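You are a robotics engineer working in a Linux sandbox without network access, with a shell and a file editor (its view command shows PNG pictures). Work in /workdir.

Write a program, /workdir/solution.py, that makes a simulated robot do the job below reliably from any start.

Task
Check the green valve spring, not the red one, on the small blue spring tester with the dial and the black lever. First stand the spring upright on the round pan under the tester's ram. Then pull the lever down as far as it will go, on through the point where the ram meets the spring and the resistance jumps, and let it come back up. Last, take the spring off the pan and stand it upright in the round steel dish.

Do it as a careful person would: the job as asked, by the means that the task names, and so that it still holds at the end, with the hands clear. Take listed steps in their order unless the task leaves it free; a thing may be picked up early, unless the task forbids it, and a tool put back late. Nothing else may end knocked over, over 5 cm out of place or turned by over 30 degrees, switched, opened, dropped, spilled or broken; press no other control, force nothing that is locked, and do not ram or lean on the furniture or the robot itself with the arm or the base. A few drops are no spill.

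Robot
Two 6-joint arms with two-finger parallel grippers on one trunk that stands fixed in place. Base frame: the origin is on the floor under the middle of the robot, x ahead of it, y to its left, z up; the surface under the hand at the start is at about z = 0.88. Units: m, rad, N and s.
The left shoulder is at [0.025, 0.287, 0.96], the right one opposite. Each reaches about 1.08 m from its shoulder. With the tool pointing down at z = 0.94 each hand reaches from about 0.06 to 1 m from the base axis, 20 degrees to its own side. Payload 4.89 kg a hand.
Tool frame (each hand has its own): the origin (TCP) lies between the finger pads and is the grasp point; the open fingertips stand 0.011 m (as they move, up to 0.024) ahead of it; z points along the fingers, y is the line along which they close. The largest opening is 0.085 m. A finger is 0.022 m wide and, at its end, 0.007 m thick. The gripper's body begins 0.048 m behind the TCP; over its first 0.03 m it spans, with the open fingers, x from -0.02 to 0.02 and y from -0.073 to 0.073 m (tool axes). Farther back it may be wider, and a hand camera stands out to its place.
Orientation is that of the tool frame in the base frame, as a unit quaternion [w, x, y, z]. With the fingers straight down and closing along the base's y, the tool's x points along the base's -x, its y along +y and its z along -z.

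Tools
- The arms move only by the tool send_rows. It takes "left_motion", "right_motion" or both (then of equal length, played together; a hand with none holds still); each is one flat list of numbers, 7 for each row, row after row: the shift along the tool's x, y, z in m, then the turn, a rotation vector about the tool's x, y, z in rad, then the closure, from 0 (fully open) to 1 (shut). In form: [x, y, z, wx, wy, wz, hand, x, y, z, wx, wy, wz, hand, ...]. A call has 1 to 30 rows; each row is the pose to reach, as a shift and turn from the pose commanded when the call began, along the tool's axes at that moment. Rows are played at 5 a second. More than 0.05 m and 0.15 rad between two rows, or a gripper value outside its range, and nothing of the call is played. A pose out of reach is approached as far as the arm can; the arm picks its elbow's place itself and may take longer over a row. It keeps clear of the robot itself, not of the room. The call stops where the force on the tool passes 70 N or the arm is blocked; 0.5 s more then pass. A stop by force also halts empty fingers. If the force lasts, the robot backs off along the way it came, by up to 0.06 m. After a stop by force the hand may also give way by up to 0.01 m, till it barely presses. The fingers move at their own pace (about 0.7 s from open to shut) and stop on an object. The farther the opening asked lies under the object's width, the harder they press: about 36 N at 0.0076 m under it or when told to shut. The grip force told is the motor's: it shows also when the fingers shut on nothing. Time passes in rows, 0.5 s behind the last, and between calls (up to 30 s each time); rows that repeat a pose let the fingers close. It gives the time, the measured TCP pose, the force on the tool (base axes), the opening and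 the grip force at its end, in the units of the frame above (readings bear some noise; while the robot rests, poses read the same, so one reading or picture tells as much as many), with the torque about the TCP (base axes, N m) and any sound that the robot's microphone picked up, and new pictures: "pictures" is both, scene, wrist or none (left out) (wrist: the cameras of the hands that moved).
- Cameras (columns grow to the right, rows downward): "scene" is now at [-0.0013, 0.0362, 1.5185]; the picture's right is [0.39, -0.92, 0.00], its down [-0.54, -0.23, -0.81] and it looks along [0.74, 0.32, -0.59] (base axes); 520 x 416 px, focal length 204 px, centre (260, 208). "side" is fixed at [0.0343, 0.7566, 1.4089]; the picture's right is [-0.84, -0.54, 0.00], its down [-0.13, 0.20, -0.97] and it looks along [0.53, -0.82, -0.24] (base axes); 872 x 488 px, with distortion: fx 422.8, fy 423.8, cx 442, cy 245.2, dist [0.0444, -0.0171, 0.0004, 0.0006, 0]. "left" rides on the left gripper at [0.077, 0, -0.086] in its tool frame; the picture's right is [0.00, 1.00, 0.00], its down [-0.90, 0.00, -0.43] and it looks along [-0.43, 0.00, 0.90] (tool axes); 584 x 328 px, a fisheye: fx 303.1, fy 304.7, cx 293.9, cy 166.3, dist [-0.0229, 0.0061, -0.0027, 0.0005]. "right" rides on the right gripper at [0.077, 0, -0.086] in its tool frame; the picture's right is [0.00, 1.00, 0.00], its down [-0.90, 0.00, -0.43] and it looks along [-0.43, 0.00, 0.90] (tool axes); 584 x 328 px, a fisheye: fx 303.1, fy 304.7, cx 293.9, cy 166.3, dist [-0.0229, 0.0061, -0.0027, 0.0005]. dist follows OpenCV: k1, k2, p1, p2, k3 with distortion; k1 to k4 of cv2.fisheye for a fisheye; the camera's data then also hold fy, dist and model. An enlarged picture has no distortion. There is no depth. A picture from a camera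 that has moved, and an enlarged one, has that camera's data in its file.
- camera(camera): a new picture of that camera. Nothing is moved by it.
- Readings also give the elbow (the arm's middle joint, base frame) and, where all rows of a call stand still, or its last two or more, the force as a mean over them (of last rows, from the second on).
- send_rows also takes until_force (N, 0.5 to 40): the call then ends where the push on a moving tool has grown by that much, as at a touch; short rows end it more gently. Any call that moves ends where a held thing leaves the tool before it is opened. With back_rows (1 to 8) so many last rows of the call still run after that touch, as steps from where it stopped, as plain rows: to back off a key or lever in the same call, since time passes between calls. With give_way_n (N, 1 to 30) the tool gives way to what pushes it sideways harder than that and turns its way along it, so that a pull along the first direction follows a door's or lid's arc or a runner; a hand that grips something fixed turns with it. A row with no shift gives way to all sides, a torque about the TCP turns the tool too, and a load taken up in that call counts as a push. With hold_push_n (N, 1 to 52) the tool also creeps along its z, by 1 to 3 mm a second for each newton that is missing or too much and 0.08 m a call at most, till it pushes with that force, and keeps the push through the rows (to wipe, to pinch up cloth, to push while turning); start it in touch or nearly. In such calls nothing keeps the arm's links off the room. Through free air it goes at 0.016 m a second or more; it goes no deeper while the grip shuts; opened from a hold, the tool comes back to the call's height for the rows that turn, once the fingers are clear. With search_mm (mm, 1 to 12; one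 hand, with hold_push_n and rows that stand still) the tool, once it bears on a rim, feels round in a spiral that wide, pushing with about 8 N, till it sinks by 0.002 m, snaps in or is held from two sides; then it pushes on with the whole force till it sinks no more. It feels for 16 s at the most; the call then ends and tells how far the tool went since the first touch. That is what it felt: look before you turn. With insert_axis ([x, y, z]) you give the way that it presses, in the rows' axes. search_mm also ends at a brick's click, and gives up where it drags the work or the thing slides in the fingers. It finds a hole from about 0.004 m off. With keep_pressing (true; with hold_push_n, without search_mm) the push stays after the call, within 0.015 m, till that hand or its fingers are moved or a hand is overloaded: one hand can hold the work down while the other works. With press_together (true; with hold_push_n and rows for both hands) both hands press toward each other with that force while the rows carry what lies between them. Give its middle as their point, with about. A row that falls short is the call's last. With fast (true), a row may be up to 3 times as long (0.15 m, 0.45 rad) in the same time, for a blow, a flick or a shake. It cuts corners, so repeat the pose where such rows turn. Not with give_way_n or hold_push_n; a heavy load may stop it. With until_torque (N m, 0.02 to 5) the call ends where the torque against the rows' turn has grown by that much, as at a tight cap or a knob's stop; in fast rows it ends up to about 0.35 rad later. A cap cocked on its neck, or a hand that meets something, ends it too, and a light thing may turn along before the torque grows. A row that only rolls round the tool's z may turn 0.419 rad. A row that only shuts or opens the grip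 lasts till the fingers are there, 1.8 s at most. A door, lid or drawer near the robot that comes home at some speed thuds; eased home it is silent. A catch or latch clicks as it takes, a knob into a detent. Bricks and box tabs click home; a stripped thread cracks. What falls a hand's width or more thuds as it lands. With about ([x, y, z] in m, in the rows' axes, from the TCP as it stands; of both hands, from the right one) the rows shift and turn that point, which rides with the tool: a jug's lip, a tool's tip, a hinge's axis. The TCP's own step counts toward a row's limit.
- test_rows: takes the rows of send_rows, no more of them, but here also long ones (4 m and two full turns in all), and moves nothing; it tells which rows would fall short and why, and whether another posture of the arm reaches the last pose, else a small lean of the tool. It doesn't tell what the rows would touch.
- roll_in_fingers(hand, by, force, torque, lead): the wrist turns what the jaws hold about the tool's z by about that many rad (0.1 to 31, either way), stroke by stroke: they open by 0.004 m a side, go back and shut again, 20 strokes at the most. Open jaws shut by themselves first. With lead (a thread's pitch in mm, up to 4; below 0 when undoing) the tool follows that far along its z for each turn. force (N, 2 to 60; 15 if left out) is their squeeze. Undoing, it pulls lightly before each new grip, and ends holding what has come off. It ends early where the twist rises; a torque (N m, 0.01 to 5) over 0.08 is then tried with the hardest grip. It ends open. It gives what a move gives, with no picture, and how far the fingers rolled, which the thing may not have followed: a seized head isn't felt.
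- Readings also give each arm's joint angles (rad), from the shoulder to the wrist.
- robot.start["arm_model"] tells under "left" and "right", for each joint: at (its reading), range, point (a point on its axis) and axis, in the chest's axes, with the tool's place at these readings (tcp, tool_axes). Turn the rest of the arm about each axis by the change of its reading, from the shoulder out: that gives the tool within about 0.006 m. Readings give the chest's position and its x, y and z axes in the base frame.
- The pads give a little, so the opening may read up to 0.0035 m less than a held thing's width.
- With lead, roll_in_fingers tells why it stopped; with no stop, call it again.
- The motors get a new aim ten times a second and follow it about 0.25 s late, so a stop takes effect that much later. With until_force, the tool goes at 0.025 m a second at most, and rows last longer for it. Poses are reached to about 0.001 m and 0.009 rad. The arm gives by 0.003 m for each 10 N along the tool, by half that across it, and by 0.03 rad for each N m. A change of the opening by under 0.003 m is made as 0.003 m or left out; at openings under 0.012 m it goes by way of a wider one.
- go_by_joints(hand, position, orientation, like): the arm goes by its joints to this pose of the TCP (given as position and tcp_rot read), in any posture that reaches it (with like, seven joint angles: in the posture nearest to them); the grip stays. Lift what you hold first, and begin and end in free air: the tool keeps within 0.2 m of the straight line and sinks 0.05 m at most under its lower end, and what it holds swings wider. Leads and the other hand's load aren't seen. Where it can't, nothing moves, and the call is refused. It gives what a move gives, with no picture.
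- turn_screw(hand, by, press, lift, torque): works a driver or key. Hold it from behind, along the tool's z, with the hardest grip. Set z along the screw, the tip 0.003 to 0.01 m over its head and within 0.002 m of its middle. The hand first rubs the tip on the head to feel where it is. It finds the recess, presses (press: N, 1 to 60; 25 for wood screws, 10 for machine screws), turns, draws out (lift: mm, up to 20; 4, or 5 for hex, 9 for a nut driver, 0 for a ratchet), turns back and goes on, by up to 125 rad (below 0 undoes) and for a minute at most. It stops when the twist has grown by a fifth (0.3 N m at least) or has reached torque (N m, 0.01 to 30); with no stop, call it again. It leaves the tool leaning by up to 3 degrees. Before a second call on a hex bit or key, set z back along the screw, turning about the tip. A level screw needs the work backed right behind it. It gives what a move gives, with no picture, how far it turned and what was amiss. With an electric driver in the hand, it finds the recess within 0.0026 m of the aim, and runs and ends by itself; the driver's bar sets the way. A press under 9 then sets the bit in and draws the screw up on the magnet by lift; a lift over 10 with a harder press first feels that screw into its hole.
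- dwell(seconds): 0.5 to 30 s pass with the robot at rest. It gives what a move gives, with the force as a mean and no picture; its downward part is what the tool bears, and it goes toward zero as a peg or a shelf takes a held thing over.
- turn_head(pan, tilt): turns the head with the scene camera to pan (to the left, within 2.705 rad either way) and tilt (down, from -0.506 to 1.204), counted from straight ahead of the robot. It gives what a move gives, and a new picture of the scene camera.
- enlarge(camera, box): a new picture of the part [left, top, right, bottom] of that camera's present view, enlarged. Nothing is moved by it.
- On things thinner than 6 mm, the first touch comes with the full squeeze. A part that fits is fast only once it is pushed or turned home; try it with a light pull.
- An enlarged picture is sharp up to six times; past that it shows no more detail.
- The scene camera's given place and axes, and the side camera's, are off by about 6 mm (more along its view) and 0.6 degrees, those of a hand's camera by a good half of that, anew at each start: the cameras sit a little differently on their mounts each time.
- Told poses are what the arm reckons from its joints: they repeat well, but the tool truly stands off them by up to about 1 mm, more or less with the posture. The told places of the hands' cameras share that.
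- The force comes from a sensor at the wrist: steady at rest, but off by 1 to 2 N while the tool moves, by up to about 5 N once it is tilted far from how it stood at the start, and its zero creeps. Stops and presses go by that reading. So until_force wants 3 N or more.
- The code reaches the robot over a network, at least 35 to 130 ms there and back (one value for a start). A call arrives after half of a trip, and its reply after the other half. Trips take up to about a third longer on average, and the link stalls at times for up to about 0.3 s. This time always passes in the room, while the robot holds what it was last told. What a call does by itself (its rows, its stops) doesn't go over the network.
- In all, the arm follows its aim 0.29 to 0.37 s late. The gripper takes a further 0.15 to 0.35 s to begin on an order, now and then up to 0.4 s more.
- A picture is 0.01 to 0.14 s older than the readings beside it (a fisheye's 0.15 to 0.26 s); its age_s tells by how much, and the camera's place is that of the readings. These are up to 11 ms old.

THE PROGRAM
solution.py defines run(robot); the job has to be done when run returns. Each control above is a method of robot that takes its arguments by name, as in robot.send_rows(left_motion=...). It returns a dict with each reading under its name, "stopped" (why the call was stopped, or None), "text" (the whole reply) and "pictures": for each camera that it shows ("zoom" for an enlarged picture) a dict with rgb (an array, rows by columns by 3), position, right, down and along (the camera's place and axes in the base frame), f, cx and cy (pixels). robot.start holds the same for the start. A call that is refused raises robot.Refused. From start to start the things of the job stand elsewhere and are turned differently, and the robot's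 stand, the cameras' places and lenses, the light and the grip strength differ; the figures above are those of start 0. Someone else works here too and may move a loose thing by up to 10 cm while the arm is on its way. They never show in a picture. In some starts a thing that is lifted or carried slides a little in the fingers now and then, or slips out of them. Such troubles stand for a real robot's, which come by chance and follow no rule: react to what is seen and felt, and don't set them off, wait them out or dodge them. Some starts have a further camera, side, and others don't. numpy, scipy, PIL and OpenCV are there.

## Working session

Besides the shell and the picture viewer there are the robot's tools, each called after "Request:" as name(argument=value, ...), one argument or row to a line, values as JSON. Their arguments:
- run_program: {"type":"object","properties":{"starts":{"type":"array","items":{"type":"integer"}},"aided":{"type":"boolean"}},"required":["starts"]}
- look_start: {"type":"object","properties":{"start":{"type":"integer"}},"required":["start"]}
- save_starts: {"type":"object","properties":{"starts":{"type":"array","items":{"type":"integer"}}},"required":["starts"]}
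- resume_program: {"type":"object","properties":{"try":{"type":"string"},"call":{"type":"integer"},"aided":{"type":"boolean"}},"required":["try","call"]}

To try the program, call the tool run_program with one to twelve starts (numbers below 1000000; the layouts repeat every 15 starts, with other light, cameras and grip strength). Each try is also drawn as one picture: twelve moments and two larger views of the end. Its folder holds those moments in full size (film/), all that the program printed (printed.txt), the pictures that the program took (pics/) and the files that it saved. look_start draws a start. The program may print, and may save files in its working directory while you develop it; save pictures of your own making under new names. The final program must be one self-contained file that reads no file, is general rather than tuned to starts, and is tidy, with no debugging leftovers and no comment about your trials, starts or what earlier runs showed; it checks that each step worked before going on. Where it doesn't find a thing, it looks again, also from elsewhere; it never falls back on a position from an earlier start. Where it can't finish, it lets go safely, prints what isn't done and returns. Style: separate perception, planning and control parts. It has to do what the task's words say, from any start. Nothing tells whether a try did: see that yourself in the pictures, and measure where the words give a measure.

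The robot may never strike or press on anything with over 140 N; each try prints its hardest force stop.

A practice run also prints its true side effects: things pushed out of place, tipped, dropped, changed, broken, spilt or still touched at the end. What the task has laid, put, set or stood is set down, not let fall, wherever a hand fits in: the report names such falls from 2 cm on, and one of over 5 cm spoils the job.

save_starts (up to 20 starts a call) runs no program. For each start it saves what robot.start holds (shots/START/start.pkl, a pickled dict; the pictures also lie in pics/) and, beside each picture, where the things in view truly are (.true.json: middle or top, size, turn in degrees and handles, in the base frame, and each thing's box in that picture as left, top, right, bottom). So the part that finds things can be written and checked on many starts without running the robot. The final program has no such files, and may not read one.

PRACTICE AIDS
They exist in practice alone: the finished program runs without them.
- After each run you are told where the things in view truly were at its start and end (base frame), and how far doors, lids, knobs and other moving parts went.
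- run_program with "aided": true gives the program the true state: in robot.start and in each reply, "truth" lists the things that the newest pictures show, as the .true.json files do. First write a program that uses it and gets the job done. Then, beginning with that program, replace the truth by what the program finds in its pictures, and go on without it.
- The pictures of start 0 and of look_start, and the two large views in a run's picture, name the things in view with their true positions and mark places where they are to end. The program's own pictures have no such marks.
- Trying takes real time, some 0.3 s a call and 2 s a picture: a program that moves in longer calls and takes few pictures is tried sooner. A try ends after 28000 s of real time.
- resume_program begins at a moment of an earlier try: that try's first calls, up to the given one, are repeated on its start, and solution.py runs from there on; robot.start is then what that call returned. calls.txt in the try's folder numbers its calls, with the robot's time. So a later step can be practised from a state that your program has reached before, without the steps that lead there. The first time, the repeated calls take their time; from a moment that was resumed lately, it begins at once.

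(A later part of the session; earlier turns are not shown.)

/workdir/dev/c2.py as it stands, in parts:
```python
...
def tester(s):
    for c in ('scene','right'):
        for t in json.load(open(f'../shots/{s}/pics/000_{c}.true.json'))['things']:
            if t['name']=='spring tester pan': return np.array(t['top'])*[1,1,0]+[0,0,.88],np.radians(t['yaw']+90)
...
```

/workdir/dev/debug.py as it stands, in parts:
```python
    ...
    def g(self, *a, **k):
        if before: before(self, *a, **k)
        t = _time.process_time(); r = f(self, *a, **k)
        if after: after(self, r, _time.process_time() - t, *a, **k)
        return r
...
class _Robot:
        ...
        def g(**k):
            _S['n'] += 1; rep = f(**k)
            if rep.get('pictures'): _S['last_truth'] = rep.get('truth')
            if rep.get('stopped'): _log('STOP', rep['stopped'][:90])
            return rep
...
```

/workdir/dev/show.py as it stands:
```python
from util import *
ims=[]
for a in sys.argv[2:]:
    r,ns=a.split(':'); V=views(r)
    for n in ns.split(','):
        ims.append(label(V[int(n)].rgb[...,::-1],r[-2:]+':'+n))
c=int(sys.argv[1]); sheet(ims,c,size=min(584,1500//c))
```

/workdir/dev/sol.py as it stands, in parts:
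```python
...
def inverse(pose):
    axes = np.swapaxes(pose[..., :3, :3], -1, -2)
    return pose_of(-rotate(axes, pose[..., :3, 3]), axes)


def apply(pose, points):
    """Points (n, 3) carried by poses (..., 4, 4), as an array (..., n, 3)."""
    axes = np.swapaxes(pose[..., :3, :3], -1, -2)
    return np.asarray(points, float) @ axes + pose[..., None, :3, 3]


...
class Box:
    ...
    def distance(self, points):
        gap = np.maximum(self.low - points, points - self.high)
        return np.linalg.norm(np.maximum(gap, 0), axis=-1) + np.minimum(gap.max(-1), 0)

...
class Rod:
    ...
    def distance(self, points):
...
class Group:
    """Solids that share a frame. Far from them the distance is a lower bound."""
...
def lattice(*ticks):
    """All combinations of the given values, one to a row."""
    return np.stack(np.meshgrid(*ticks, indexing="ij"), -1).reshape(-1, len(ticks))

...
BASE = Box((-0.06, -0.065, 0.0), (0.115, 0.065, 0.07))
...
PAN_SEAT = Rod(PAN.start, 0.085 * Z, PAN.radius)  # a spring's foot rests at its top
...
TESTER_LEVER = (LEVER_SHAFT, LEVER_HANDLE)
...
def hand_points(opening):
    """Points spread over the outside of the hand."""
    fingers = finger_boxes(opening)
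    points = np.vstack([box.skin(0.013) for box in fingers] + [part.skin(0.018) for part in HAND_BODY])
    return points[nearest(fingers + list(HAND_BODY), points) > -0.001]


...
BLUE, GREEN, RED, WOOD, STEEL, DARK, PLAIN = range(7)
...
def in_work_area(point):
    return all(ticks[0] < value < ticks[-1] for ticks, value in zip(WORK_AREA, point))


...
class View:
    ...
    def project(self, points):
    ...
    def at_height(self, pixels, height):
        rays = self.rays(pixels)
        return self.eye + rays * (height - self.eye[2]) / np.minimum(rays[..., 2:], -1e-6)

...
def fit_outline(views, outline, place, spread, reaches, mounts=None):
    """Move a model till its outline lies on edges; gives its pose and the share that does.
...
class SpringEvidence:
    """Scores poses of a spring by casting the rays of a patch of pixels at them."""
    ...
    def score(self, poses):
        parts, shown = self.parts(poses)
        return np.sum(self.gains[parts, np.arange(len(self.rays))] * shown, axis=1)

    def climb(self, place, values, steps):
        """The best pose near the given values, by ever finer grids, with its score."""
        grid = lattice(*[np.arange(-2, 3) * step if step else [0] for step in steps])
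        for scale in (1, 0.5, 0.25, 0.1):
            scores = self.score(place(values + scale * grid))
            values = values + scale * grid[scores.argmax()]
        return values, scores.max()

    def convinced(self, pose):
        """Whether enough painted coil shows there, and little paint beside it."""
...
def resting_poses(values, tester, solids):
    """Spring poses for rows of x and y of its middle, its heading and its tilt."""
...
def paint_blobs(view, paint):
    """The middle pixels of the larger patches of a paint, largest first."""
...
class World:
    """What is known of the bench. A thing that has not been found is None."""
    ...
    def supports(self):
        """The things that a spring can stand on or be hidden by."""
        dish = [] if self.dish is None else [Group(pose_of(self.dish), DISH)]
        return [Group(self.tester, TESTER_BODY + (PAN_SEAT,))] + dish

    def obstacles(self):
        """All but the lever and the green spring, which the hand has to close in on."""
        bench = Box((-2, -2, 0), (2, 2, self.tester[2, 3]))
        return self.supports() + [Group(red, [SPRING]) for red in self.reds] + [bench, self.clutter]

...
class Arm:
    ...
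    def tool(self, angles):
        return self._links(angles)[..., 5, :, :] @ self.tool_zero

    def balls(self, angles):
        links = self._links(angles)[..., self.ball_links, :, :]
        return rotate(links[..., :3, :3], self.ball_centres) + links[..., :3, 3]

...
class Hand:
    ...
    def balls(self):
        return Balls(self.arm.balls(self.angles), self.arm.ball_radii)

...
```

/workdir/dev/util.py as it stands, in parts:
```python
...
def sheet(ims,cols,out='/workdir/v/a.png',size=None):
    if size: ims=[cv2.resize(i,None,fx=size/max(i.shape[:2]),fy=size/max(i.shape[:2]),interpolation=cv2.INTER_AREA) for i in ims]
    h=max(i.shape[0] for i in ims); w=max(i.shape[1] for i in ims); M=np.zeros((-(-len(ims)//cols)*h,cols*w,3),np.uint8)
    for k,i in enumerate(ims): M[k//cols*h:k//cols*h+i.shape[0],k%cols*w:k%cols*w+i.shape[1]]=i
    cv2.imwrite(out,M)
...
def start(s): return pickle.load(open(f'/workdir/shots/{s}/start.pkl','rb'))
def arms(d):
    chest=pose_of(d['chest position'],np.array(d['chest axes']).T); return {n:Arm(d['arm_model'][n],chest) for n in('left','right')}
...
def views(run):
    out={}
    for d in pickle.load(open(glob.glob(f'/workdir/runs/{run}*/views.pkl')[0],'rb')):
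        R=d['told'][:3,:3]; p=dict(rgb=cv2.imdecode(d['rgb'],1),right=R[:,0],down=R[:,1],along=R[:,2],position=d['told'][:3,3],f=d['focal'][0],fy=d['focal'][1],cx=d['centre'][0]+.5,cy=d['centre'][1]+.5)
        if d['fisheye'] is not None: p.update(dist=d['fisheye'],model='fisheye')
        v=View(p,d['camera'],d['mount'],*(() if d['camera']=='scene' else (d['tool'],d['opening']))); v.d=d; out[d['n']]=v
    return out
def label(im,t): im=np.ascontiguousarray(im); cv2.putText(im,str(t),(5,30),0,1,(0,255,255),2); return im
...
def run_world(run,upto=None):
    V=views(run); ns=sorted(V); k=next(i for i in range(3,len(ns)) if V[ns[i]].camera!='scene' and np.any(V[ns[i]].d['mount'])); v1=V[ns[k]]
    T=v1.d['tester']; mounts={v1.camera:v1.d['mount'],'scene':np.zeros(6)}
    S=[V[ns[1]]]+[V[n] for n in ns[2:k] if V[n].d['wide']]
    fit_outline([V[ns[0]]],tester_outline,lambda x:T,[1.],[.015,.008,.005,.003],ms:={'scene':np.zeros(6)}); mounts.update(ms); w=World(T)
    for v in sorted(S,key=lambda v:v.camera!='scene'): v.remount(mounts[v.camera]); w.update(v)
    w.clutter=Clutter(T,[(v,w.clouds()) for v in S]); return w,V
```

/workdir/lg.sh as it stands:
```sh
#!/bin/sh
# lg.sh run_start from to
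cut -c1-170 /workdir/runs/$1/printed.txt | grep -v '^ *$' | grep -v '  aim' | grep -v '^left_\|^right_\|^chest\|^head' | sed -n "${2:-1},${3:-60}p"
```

View /workdir/v/a.png

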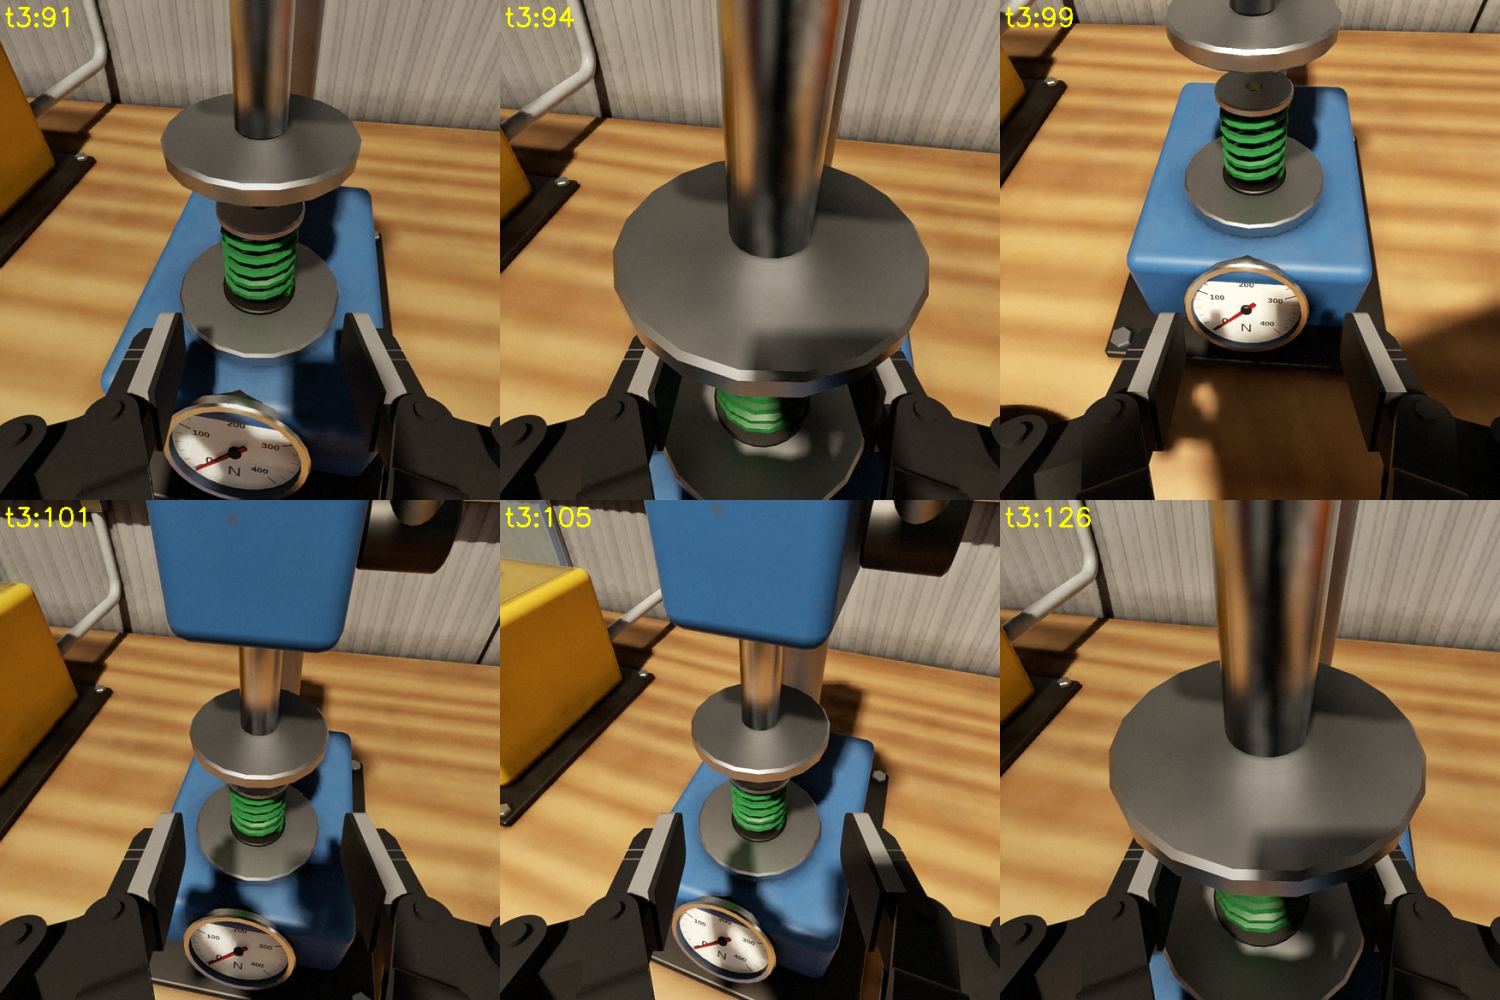

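```bash
cd /workdir/dev; cat > s1.py <<'E'
from util import *
def stance_scores(view,tester,solids,paint=GREEN):
    place=lambda values: resting_poses(values,tester,solids)
    stances = [[(0, 0)], [(0, np.pi)], [(k * np.pi / 8, np.pi / 2) for k in range(16)]]
    offsets = lattice(*[np.linspace(-0.018, 0.018, 5)] * 2)
    for blob in paint_blobs(view, paint):
        middles = [view.at_height(blob, tester[2, 3] + lift + 0.022) for lift in (0, PAN_SEAT.end[2])]
        local = apply(inverse(tester), middles)
        if not in_work_area(local[0]) and BASE.distance(local[1]) > 0.06: continue
        middles = middles if BASE.distance(local[1]) < 0.06 else middles[:1]
        evidence = SpringEvidence(view, paint, middles[-1], solids)
        fits=[]
        for stance in stances:
            f=[]
            for middle in middles:
                starts = np.array([(*(middle[:2] + offset), *way) for offset in offsets for way in stance])
                steps = [0.005, 0.005, 0.15 * (len(stance) > 1), 0]
                f.append(evidence.climb(place, starts[evidence.score(place(starts)).argmax()], steps))
            fits.append(max(f,key=lambda x:x[1]))
        best=max(fits,key=lambda x:x[1])[0]
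        if evidence.convinced(place(best)):
            q=[fit_outline([view], spring_outline, lambda change: place(v + [*change, 0]),[0.002, 0.002, 0.05], [0.003, 0.002, 0.0012])[1] for v,_ in fits]
            return [f[1] for f in fits],q,place(best)
for run in sys.argv[1:]:
    V=views(run)
    for n,v in V.items():
        d=v.d
        if d['held'] is not None or d['tester'] is None or v.camera=='scene' or n<25: continue
        w=World(d['tester'],dish=d['dish']); r=stance_scores(v,w.tester,w.supports())
        if r and (r[0][0]<1.25*max(r[0][1:])): print(run,n,np.round(r[0]),np.round(r[1],2),'z',r[2][2,3].round(3))
E
python3 s1.py 014_start3 014_start5 014_start7 011_start3 011_start5 011_start0 2>&1 | tail -70
```

```text
014_start3 123 [252. 208. 248.] [0.78 0.61 0.37] z 0.966
014_start3 126 [39. 41. 59.] [0.15 0.46 0.26] z 0.984
014_start3 131 [312. 202. 255.] [0.8  0.6  0.32] z 0.966
014_start3 133 [212. 202. 220.] [0.48 0.57 0.31] z 0.984
014_start5 45 [327. 207. 261.] [0.9  0.83 0.38] z 0.967
014_start5 86 [372. 303. 315.] [0.84 0.63 0.41] z 0.967
014_start5 87 [369. 299. 313.] [0.86 0.65 0.42] z 0.967
014_start5 90 [321. 207. 258.] [0.81 0.79 0.46] z 0.967
014_start5 92 [269. 218. 252.] [0.87 0.65 0.38] z 0.967
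014_start5 95 [53. 52. 64.] [0.33 0.46 0.25] z 0.985
014_start5 104 [177. 173. 182.] [0.35 0.57 0.18] z 0.985
014_start5 115 [310. 215. 249.] [0.82 0.62 0.34] z 0.967
014_start5 117 [261. 217. 240.] [0.84 0.59 0.37] z 0.967
014_start5 120 [94. 96. 98.] [0.26 0.51 0.21] z 0.985
014_start5 128 [171. 174. 190.] [0.41 0.61 0.23] z 0.985
014_start5 130 [175. 175. 198.] [0.44 0.64 0.28] z 0.985
014_start5 132 [195. 187. 213.] [0.47 0.62 0.31] z 0.985
014_start5 134 [158. 156. 174.] [0.43 0.56 0.3 ] z 0.985
014_start5 137 [66. 68. 87.] [0.32 0.48 0.15] z 0.985
014_start5 150 [20. 25. 99.] [0.36 0.13 0.4 ] z 0.9
014_start5 155 [ 32. -27. 112.] [0.21 0.35 0.7 ] z 0.9
014_start5 159 [135. 121. 256.] [0.32 0.4  0.65] z 0.9
014_start5 161 [49. 96. 94.] [0.31 0.25 0.45] z 0.931
014_start7 45 [305. 264. 277.] [0.86 0.97 0.5 ] z 0.967
014_start7 86 [325. 297. 319.] [0.8  0.73 0.44] z 0.967
014_start7 87 [334. 296. 313.] [0.77 0.73 0.44] z 0.967
014_start7 90 [292. 235. 249.] [0.74 0.78 0.35] z 0.967
014_start7 92 [260. 238. 261.] [0.86 0.68 0.37] z 0.985
014_start7 95 [320. 272. 284.] [0.83 0.97 0.5 ] z 0.967
014_start7 97 [216. 211. 247.] [0.51 0.65 0.41] z 0.985
014_start7 103 [277. 226. 244.] [0.74 0.6  0.36] z 0.967
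014_start7 107 [309. 210. 265.] [0.81 0.7  0.45] z 0.967
014_start7 109 [223. 207. 232.] [0.66 0.64 0.43] z 0.985
014_start7 112 [310. 200. 263.] [0.8  0.73 0.47] z 0.967
014_start7 114 [181. 179. 213.] [0.37 0.58 0.19] z 0.985
014_start7 116 [195. 191. 223.] [0.37 0.57 0.37] z 0.985
014_start7 118 [167. 165. 198.] [0.41 0.58 0.33] z 0.985
014_start7 121 [66. 69. 88.] [0.32 0.53 0.27] z 0.985
014_start7 130 [262. 163. 217.] [0.75 0.78 0.5 ] z 0.967
014_start7 133 [184. 174. 197.] [0.53 0.69 0.27] z 0.985
014_start7 135 [264. 175. 233.] [0.75 0.73 0.52] z 0.967
014_start7 137 [190. 181. 211.] [0.44 0.69 0.36] z 0.985
014_start7 151 [308. 258. 288.] [0.81 0.86 0.54] z 0.967
014_start7 153 [319. 226. 268.] [0.81 0.77 0.43] z 0.967
014_start7 155 [231. 205. 234.] [0.69 0.62 0.43] z 0.985
014_start7 158 [308. 202. 267.] [0.82 0.7  0.54] z 0.967
011_start3 34 [56. 56. 90.] [0.4  0.69 0.67] z 0.9
011_start3 39 [ 76.  67. 218.] [0.52 0.53 0.62] z 0.9
011_start3 48 [129. 100. 173.] [0.44 0.34 0.33] z 0.9
011_start3 49 [102.  81. 133.] [0.5  0.54 0.45] z 0.9
011_start3 51 [145. 122. 216.] [0.43 0.57 0.3 ] z 0.9
011_start3 52 [115. 101. 164.] [0.49 0.61 0.58] z 0.9
011_start3 54 [160. 141. 214.] [0.49 0.43 0.57] z 0.9
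011_start3 55 [122. 105. 158.] [0.5  0.55 0.63] z 0.9
011_start5 56 [321. 227. 261.] [0.91 0.86 0.46] z 0.967
011_start5 97 [339. 307. 294.] [0.7  0.66 0.33] z 0.967
011_start5 98 [349. 300. 292.] [0.71 0.57 0.4 ] z 0.967
011_start5 100 [319. 237. 261.] [0.87 0.94 0.42] z 0.967
011_start5 102 [267. 231. 250.] [0.84 0.68 0.39] z 0.967
011_start5 125 [-12. -33. 210.] [0.35 0.48 0.61] z 0.9
011_start5 126 [-16. -26. 182.] [0.4  0.43 0.56] z 0.9
011_start5 128 [-23. -27. 208.] [0.38 0.51 0.59] z 0.9
011_start5 129 [-22. -26. 214.] [0.45 0.52 0.7 ] z 0.9
011_start5 131 [ 21.  18. 224.] [0.28 0.45 0.69] z 0.9
011_start5 132 [ 27.  23. 159.] [0.34 0.52 0.81] z 0.9
011_start0 41 [323. 223. 267.] [0.81 0.82 0.51] z 0.967
011_start0 82 [324. 275. 283.] [0.7  0.61 0.35] z 0.967
011_start0 83 [324. 276. 279.] [0.69 0.57 0.4 ] z 0.967
011_start0 85 [319. 216. 263.] [0.79 0.8  0.52] z 0.967
011_start0 87 [258. 197. 251.] [0.76 0.65 0.37] z 0.967
```

```bash
cd /workdir; ./lg.sh 014_start5 1 300 | grep -v travel | sed -n 8,90p | cut -c1-160
```

```text
[ 22  22.7]  see#13 left G (array([-1. ,  0.5,  2.4]), 1) R [-1.2  0.6  2.4] D -
[ 22  22.7]  see#17 left G (array([-0.9, -0.1,  2.4]), 1) R [-1.8  1.7  2.4] D [-1.2 -0.1  2.4]
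[ 22  22.7]  see#21 left G (array([-1.4,  0.4,  2.4]), 1) R [-2.4  1.7  2.4] D -
[ 22  22.7] survey True left tester [-1.   0.3  2.4] yaw -0.21 mount [-0.001   0.0004 -0.0012 -0.0066  0.0035 -0.0053]
[ 22  22.7] transfer 1.0s ('at [ 0.495 -0.09   0.909] z [ 0.71 -0.59 -0.39] y [-0.64 -0.77  0.  ] open 56 worth 10.2 q5 -1.5', True)
[ 25  35.0]  see#25 left G (array([-1.9,  0. ,  2.4]), 1) R [-5.4  0.6  2.4] D -
[ 27  37.8]  see#27 left G (array([-0.8,  0.1,  2.4]), 1) R [-3.4  0.9  2.4] D -
[ 30  43.4]  see#30 left G (array([-0.5,  0. ,  2.4]), 1) R [-4.1  0.7  2.4] D -
[ 31  46.6] clasp True 0.0351 31.2 F [-2.3 -1.8  2.2]
[ 35  51.7]  see#35 left G - R [-4.1  1.5  2.4] D -
[ 35  51.7] grip True c [-6.8  0.  11.2] pitch 22.2 true [array([-7.9,  0.1, 11.6])] w 0.0351
[ 35  51.7] unload 0.2s at [0.696 0.102 0.995] z [ 0.91 -0.16 -0.38] y [-0.18 -0.98  0.  ] open 56 worth 9.9 q5 -1.7
[ 37  55.1]  see#37 left G - R - D -
[ 37  55.1] grip True c [-7.9  0.  13.7] pitch 21.4 true [array([-7.9,  0.4, 12.3])] w 0.0351
[ 39  59.0]  see#39 left G - R - D -
[ 39  59.0] grip True c [-7.2  0.  11.3] pitch 21.7 true [array([-8.4, -0.3, 11.8])] w 0.0351
[ 41  63.2] STOP stopped in row 8 (left hand): the force on the tool changed by as much as was asked; the c
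[ 41  65.3] feel True left 11.4 F [ 0.1 -1.9  4.5] T [0.2  0.39 0.15]
[ 45  71.7]  see#45 left G (array([-2. ,  1.2,  2.4]), 1) R - D -
[ 45  71.7] lever 0.6s at [0.618 0.056 1.278] z [-0.13 -0.78 -0.61] y [-0.71  0.5  -0.5 ] open 56 worth 35.7 q5 0.7
[ 52  91.8] clasp True 0.0252 31.9 F [-5.3  0.6 -0.2]
[ 86 153.8] lever at None
[ 87 153.8]  see#87 left G (array([-2.9, -0. ,  2.4]), 1) R - D -
[ 87 153.8] transfer 1.3s ('at [0.694 0.101 0.998] z [ 0.93 -0.16 -0.34] y [-0.17 -0.98  0.  ] open 56 worth 10.0 q5 -1.8', True)
[ 90 159.6]  see#90 left G (array([-2.3,  0.7,  2.4]), 1) R - D -
[ 92 163.5]  see#92 left G (array([-0.3, -0.4,  2.4]), 1) R - D -
[ 95 168.7]  see#95 left G (array([4.4, 2.1, 3.4]), 0) R - D -
[ 98 174.7] transfer 0.6s ('at [0.69  0.093 0.993] z [ 0.77  0.39 -0.5 ] y [ 0.45 -0.89  0.  ] open 56 worth -0.6 q5 2.5', True)
[104 192.8]  see#104 left G (array([-2.9, -2.1,  3.4]), 0) R - D -
[104 192.8] transfer 3.0s ('at [0.685 0.099 1.002] z [ 0.8  -0.5  -0.34] y [ 0.53  0.85 -0.  ] open 70 worth 10.9 q5 1.1', False)
[108 209.5]  see#108 left G - R [  7.  -14.4   2.4] D -
[108 209.5] by outline False
[109 209.5]  see#109 left G - R - D -
[110 209.5]  see#110 left G - R - D -
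[111 209.5]  see#111 scene G (array([-4.9, -0.5,  2.4]), 1) R [-3.7  0.3  2.4] D -
[111 209.5] transfer 1.6s ('at [0.692 0.098 0.998] z [ 0.93  0.16 -0.34] y [ 0.17 -0.98  0.  ] open 56 worth 8.2 q5 2.3', True)
[115 223.9]  see#115 left G (array([-2.6, -0.5,  2.4]), 1) R - D -
[117 228.0]  see#117 left G (array([-1.3,  0.1,  2.4]), 1) R - D -
[120 233.0]  see#120 left G (array([ 3.8, -3.4,  3.4]), 0) R - D -
[123 239.2] transfer 0.7s ('at [0.691 0.108 0.993] z [ 0.72 -0.49 -0.5 ] y [-0.56 -0.83  0.  ] open 56 worth 1.0 q5 1.1', True)
[128 258.6]  see#128 left G (array([-1.4,  1.1,  3.4]), 0) R [ 0.6 -0.3  2.4] D -
[128 258.6] transfer 0.5s ('at [0.693 0.119 0.993] z [ 0.42 -0.75 -0.5 ] y [-0.87 -0.49  0.  ] open 56 worth 7.2 q5 0.6', True)
[130 261.9]  see#130 left G (array([-4.3,  8. ,  3.4]), 0) R [-0.4  1.3  2.4] D -
[130 261.9] transfer 1.2s ('at [0.691 0.127 0.993] z [ 0.37 -0.78 -0.5 ] y [-0.9  -0.43  0.  ] open 56 worth 7.8 q5 0.6', True)
[132 265.3]  see#132 left G (array([-5.7,  7.8,  3.4]), 0) R [-1.6  1.8  2.4] D -
[134 269.3]  see#134 left G (array([-3.1,  3.7,  3.4]), 0) R [-0.3  1.1  2.4] D -
[137 274.4]  see#137 left G (array([-4.4, -0.4,  3.4]), 0) R [0.2 1.  2.4] D -
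[138 277.7] clasp True 0.0345 31.9 F [-3.3 -1.8  1. ]
[141 280.7] STOP stopped in row 3 (left hand): the held thing left the tool; the commanded pose is now the 
[141 281.9] move miss (array([ 0.0077, -0.0009, -0.03  ]), array([-0.0022, -0.0043, -0.0005])) [-3.5 -1.8 -0.1] [-0.141  0.274  1.986  2.74   0.59   2.126] 
Setback: stopped in row 3 (left hand): the held thing left the tool; the commanded pose is now the measured one
[143 284.0]  see#143 left G - R [-0.5  1.8  2.4] D -
[144 284.0]  see#144 left G - R [-0.3  1.5  2.4] D -
[145 284.0]  see#145 scene G (array([  1.6, -18.2,   3.4]), 0) R [-4.2  0.4  2.4] D [0.9 2.2 2.4]
[150 300.4]  see#150 left G (array([-3.7, -4.7,  3.4]), 0) R - D [-0.9 -0.4  2.4]
[150 300.4] transfer 3.1s ('at [0.699 0.204 0.922] z [ 0.06 -0.34 -0.94] y [-0.98 -0.17 -0.  ] open 70 worth 7.6 q5 1.2', False)
[155 317.5]  see#155 left G (array([ 2.3, -2.5,  3.4]), 0) R - D [-0.6  0.5  2.4]
[155 317.5] transfer 2.8s ('at [0.704 0.201 0.921] z [-0.01 -0.17 -0.98] y [ 1.   -0.06  0.  ] open 70 worth 14.8 q5 1.4', False)
[159 335.0]  see#159 left G (array([0.3, 1.8, 3.4]), 0) R [-0.5 -6.4  2.4] D [-1.2 -2.   2.4]
[161 338.8]  see#161 left G (array([ 13.1, -18.4,  16.9]), -1) R - D -
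[162 341.7] transfer 1.4s ('at [0.71  0.202 0.918] z [-0.12 -0.66 -0.74] y [ 0.98 -0.17  0.  ] open 56 worth 9.2 q5 0.9', False)
[164 347.0] move miss (array([0.0064, 0.0001, 0.0021]), array([ 0.0137, -0.0698,  0.0153])) [ -8.7 -13.6  13.1] [-0.115  0.473  1.41   1.679  0.935 -1.908] 
Setback: the hand fell short of its pose
[164 347.0] transfer 1.6s ('at [0.71  0.202 0.918] z [-0.12 -0.66 -0.74] y [ 0.98 -0.17  0.  ] open 56 worth 9.8 q5 0.9', False)
[165 347.0] STOP stopped in row 1 (left hand): the arm was blocked (hand on something outside); the command
[165 350.8] move miss (array([ 0.0289, -0.0058,  0.0045]), array([ 0.0163, -0.0084, -0.0317])) [-3.4 -0.8 -2. ] [-0.106  0.475  1.382  1.635  0.874 -1.96 ] 
Setback: stopped in row 1 (left hand): the arm was blocked (hand on something outside); the commanded pose is now the measured one
[165 350.8] transfer 1.5s ('at [0.71  0.202 0.918] z [-0.12 -0.66 -0.74] y [ 0.98 -0.17  0.  ] open 56 worth 9.9 q5 0.9', False)
[166 350.8] STOP stopped in row 3 (left hand): the arm was blocked (hand on something outside); the command
[166 354.5] move miss (array([ 0.0276, -0.0076,  0.0031]), array([ 0.0186, -0.0056, -0.0342])) [-3.3 -0.6 -1.7] [-0.106  0.48   1.381  1.639  0.873 -1.96 ] 
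Setback: stopped in row 3 (left hand): the arm was blocked (hand on something outside); the commanded pose is now the measured one
[166 354.5] transfer 1.5s ('at [0.71  0.202 0.918] z [-0.12 -0.66 -0.74] y [ 0.98 -0.17  0.  ] open 56 worth 9.9 q5 0.9', False)
[167 354.5] STOP stopped in row 2 (left hand): the arm was blocked (hand on something outside); the command
[167 358.1] move miss (array([ 0.0292, -0.0074,  0.0026]), array([ 0.0161, -0.0069, -0.0363])) [-3.7 -0.6 -1.1] [-0.105  0.478  1.379  1.635  0.873 -1.96 ] 
Setback: stopped in row 2 (left hand): the arm was blocked (hand on something outside); the commanded pose is now the measured one
[167 358.1] transfer 1.6s ('at [0.71  0.202 0.918] z [-0.12 -0.66 -0.74] y [ 0.98 -0.17  0.  ] open 56 worth 9.9 q5 0.9', False)
[168 358.1] STOP stopped in row 3 (left hand): the arm was blocked (hand on something outside); the command
[168 361.9] move miss (array([ 0.0285, -0.0066,  0.0019]), array([ 0.0117, -0.0048, -0.0286])) [-3.9 -0.5 -1.9] [-0.105  0.482  1.377  1.63   0.873 -1.958] 
Setback: stopped in row 3 (left hand): the arm was blocked (hand on something outside); the commanded pose is now the measured one
[168 361.9] transfer 1.5s ('at [0.71  0.202 0.918] z [-0.12 -0.66 -0.74] y [ 0.98 -0.17  0.  ] open 56 worth 9.9 q5 0.9', False)
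[169 361.9] STOP stopped in row 3 (left hand): the arm was blocked (hand on something outside); the command
[169 365.6] move miss (array([ 0.0289, -0.0072,  0.0019]), array([ 0.0119, -0.0063, -0.0317])) [-3.1 -0.5 -1.4] [-0.103  0.482  1.377  1.634  0.874 -1.958] 
Setback: stopped in row 3 (left hand): the arm was blocked (hand on something outside); the commanded pose is now the measured one
```

```bash
cd /workdir/dev; python3 show.py 3 014_start5:137,145,150,155,159,161; ls ../runs/014_start5/film; tail -12 ../runs/014_start5/calls.txt | cut -c1-200
```

```text
00_0s.png
01_16s.png
02_33s.png
03_49s.png
04_75s.png
05_98s.png
06_122s.png
07_157s.png
08_205s.png
09_245s.png
10_307s.png
11_373s.png
160 338.8 s send_rows
161 338.9 s enlarge
162 341.7 s send_rows
163 344.8 s send_rows
164 347.0 s send_rows
165 350.8 s send_rows
166 354.5 s send_rows
167 358.1 s send_rows
168 361.9 s send_rows
169 365.6 s send_rows
170 368.4 s send_rows
171 373.4 s send_rows
```

View /workdir/v/a.png

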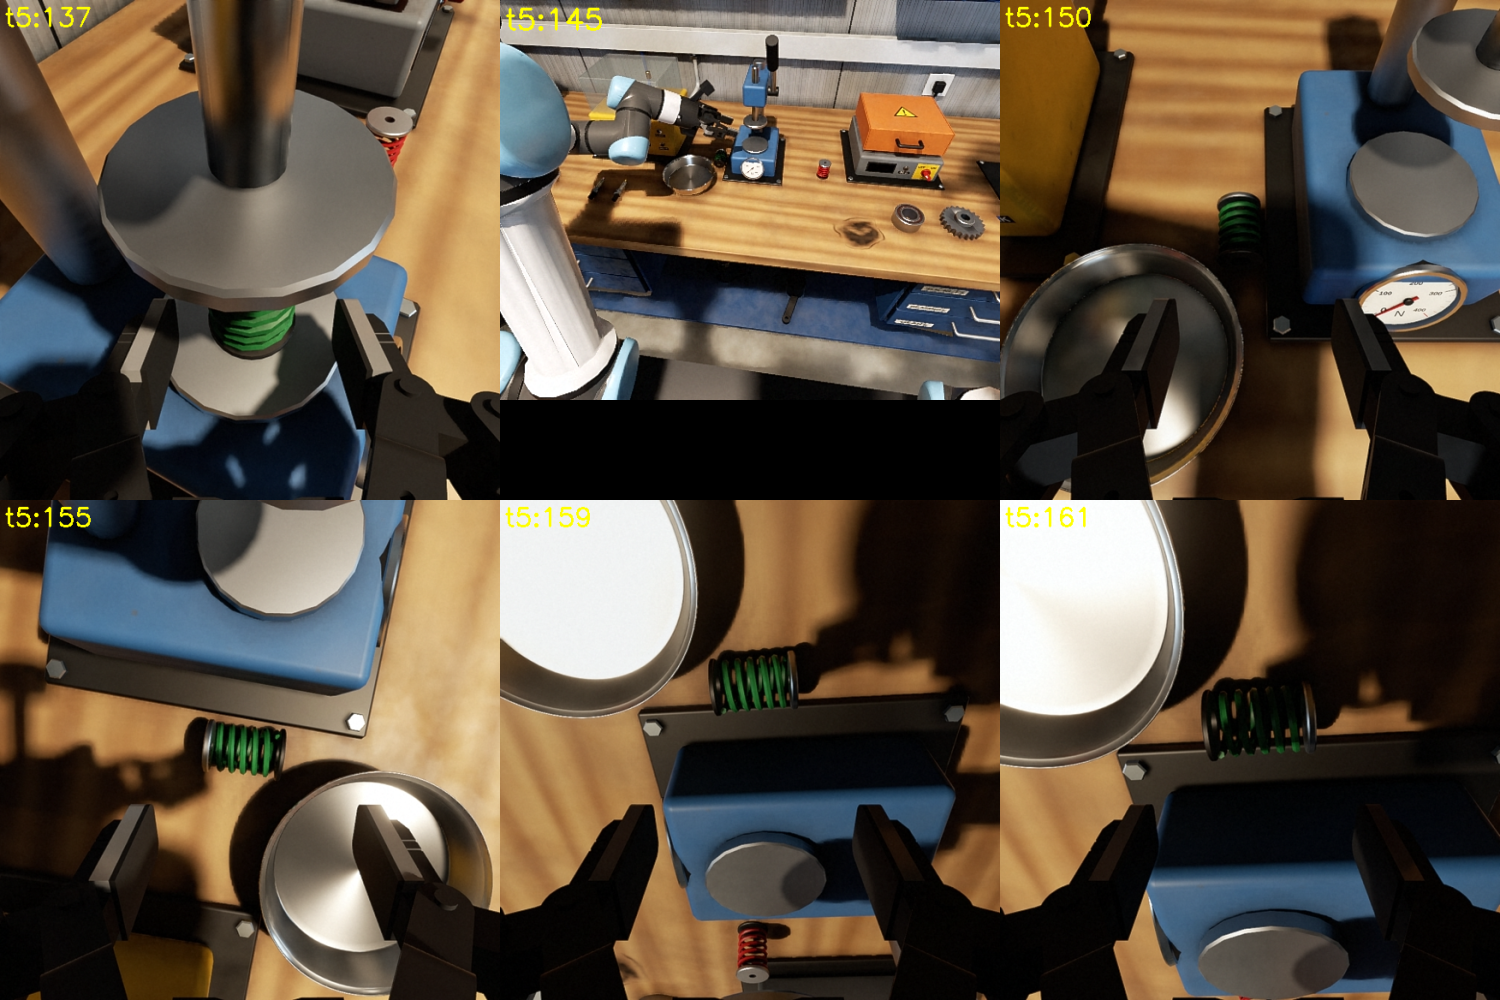

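```bash
cd /workdir/dev; cat > s2.py <<'E'
from util import *
w,V=run_world('014_start5'); A=arms(start(5)); a=A['left']
q=np.array([-0.115,0.473,1.41,1.679,0.935,-1.908]); q=np.array([-0.105,0.48,1.38,1.635,0.873,-1.96])
B=a.balls(q); g=w.clutter.distance(B)-a.ball_radii
for i in np.argsort(g)[:6]: print(a.ball_links[i],B[i],a.ball_radii[i],g[i])
T=a.tool(q); print(T); P=apply(T,hand_points(.056)); 
for s in w.obstacles()+[Group(w.tester,TESTER_LEVER)]:
    d=s.distance(P); print(type(s).__name__,d.min().round(4),P[d.argmin()], (s.distance(B)-a.ball_radii)[a.ball_links<5].min().round(4))
ims=[]
for n in sorted(V):
    v=V[n]
    if v.d['wide'] and v.camera!='scene' and n<25 or n==111:
        im=v.rgb[...,::-1].copy()
        cells=np.argwhere(w.clutter.gaps<0); pts=apply(w.tester,w.clutter.corner+cells*.01); pts=pts[(pts[:,1]>.25)&(pts[:,1]<.6)&(pts[:,0]<.85)]
        top={}
        for p in pts: top[(round(p[0],2),round(p[1],2))]=max(top.get((round(p[0],2),round(p[1],2)),p),p,key=lambda x:x[2])
        for u in v.project(np.array(list(top.values()))):
            if np.all(np.abs(u)<3000): cv2.circle(im,tuple(u.astype(int)),1,(255,0,255),-1)
        for u in v.project(P):
            if np.all(np.abs(u)<3000): cv2.circle(im,tuple(u.astype(int)),1,(0,255,0),-1)
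        ims.append(label(im,n))
sheet(ims,2,size=740)
E
python3 s2.py; grep -A12 '"name": "spark' ../shots/5/pics/000_scene.true.json | tr -d ' \n' | cut -c1-900
```

```text
4 [0.7428 0.3766 1.2252] 0.046 0.022593059148001318
4 [0.7398 0.3569 1.2028] 0.048 0.04030646439281167
2 [0.6294 0.4729 1.2251] 0.05 0.040900085653851836
3 [0.6345 0.4247 1.2251] 0.048 0.04138024954227637
3 [0.6304 0.4637 1.2251] 0.048 0.04189739739606095
5 [0.7381 0.3215 1.0399] 0.024 0.04415283155569313
[[ 0.1616  0.9815 -0.1025  0.7149]
 [ 0.7299 -0.1888 -0.657   0.198 ]
 [-0.6642  0.0313 -0.7469  1.022 ]
 [ 0.      0.      0.      1.    ]]
Group 0.0516 [0.7387 0.1726 1.0164] 0.0848
Group 0.0849 [0.6805 0.2073 1.0073] 0.2025
Group 0.2751 [0.7466 0.1711 1.0167] 0.4274
Box 0.1174 [0.6795 0.2007 0.9998] -0.0976
Clutter 0.0481 [0.7332 0.3405 1.0322] 0.0226
Group 0.1356 [0.7458 0.2051 1.1186] 0.2074
```

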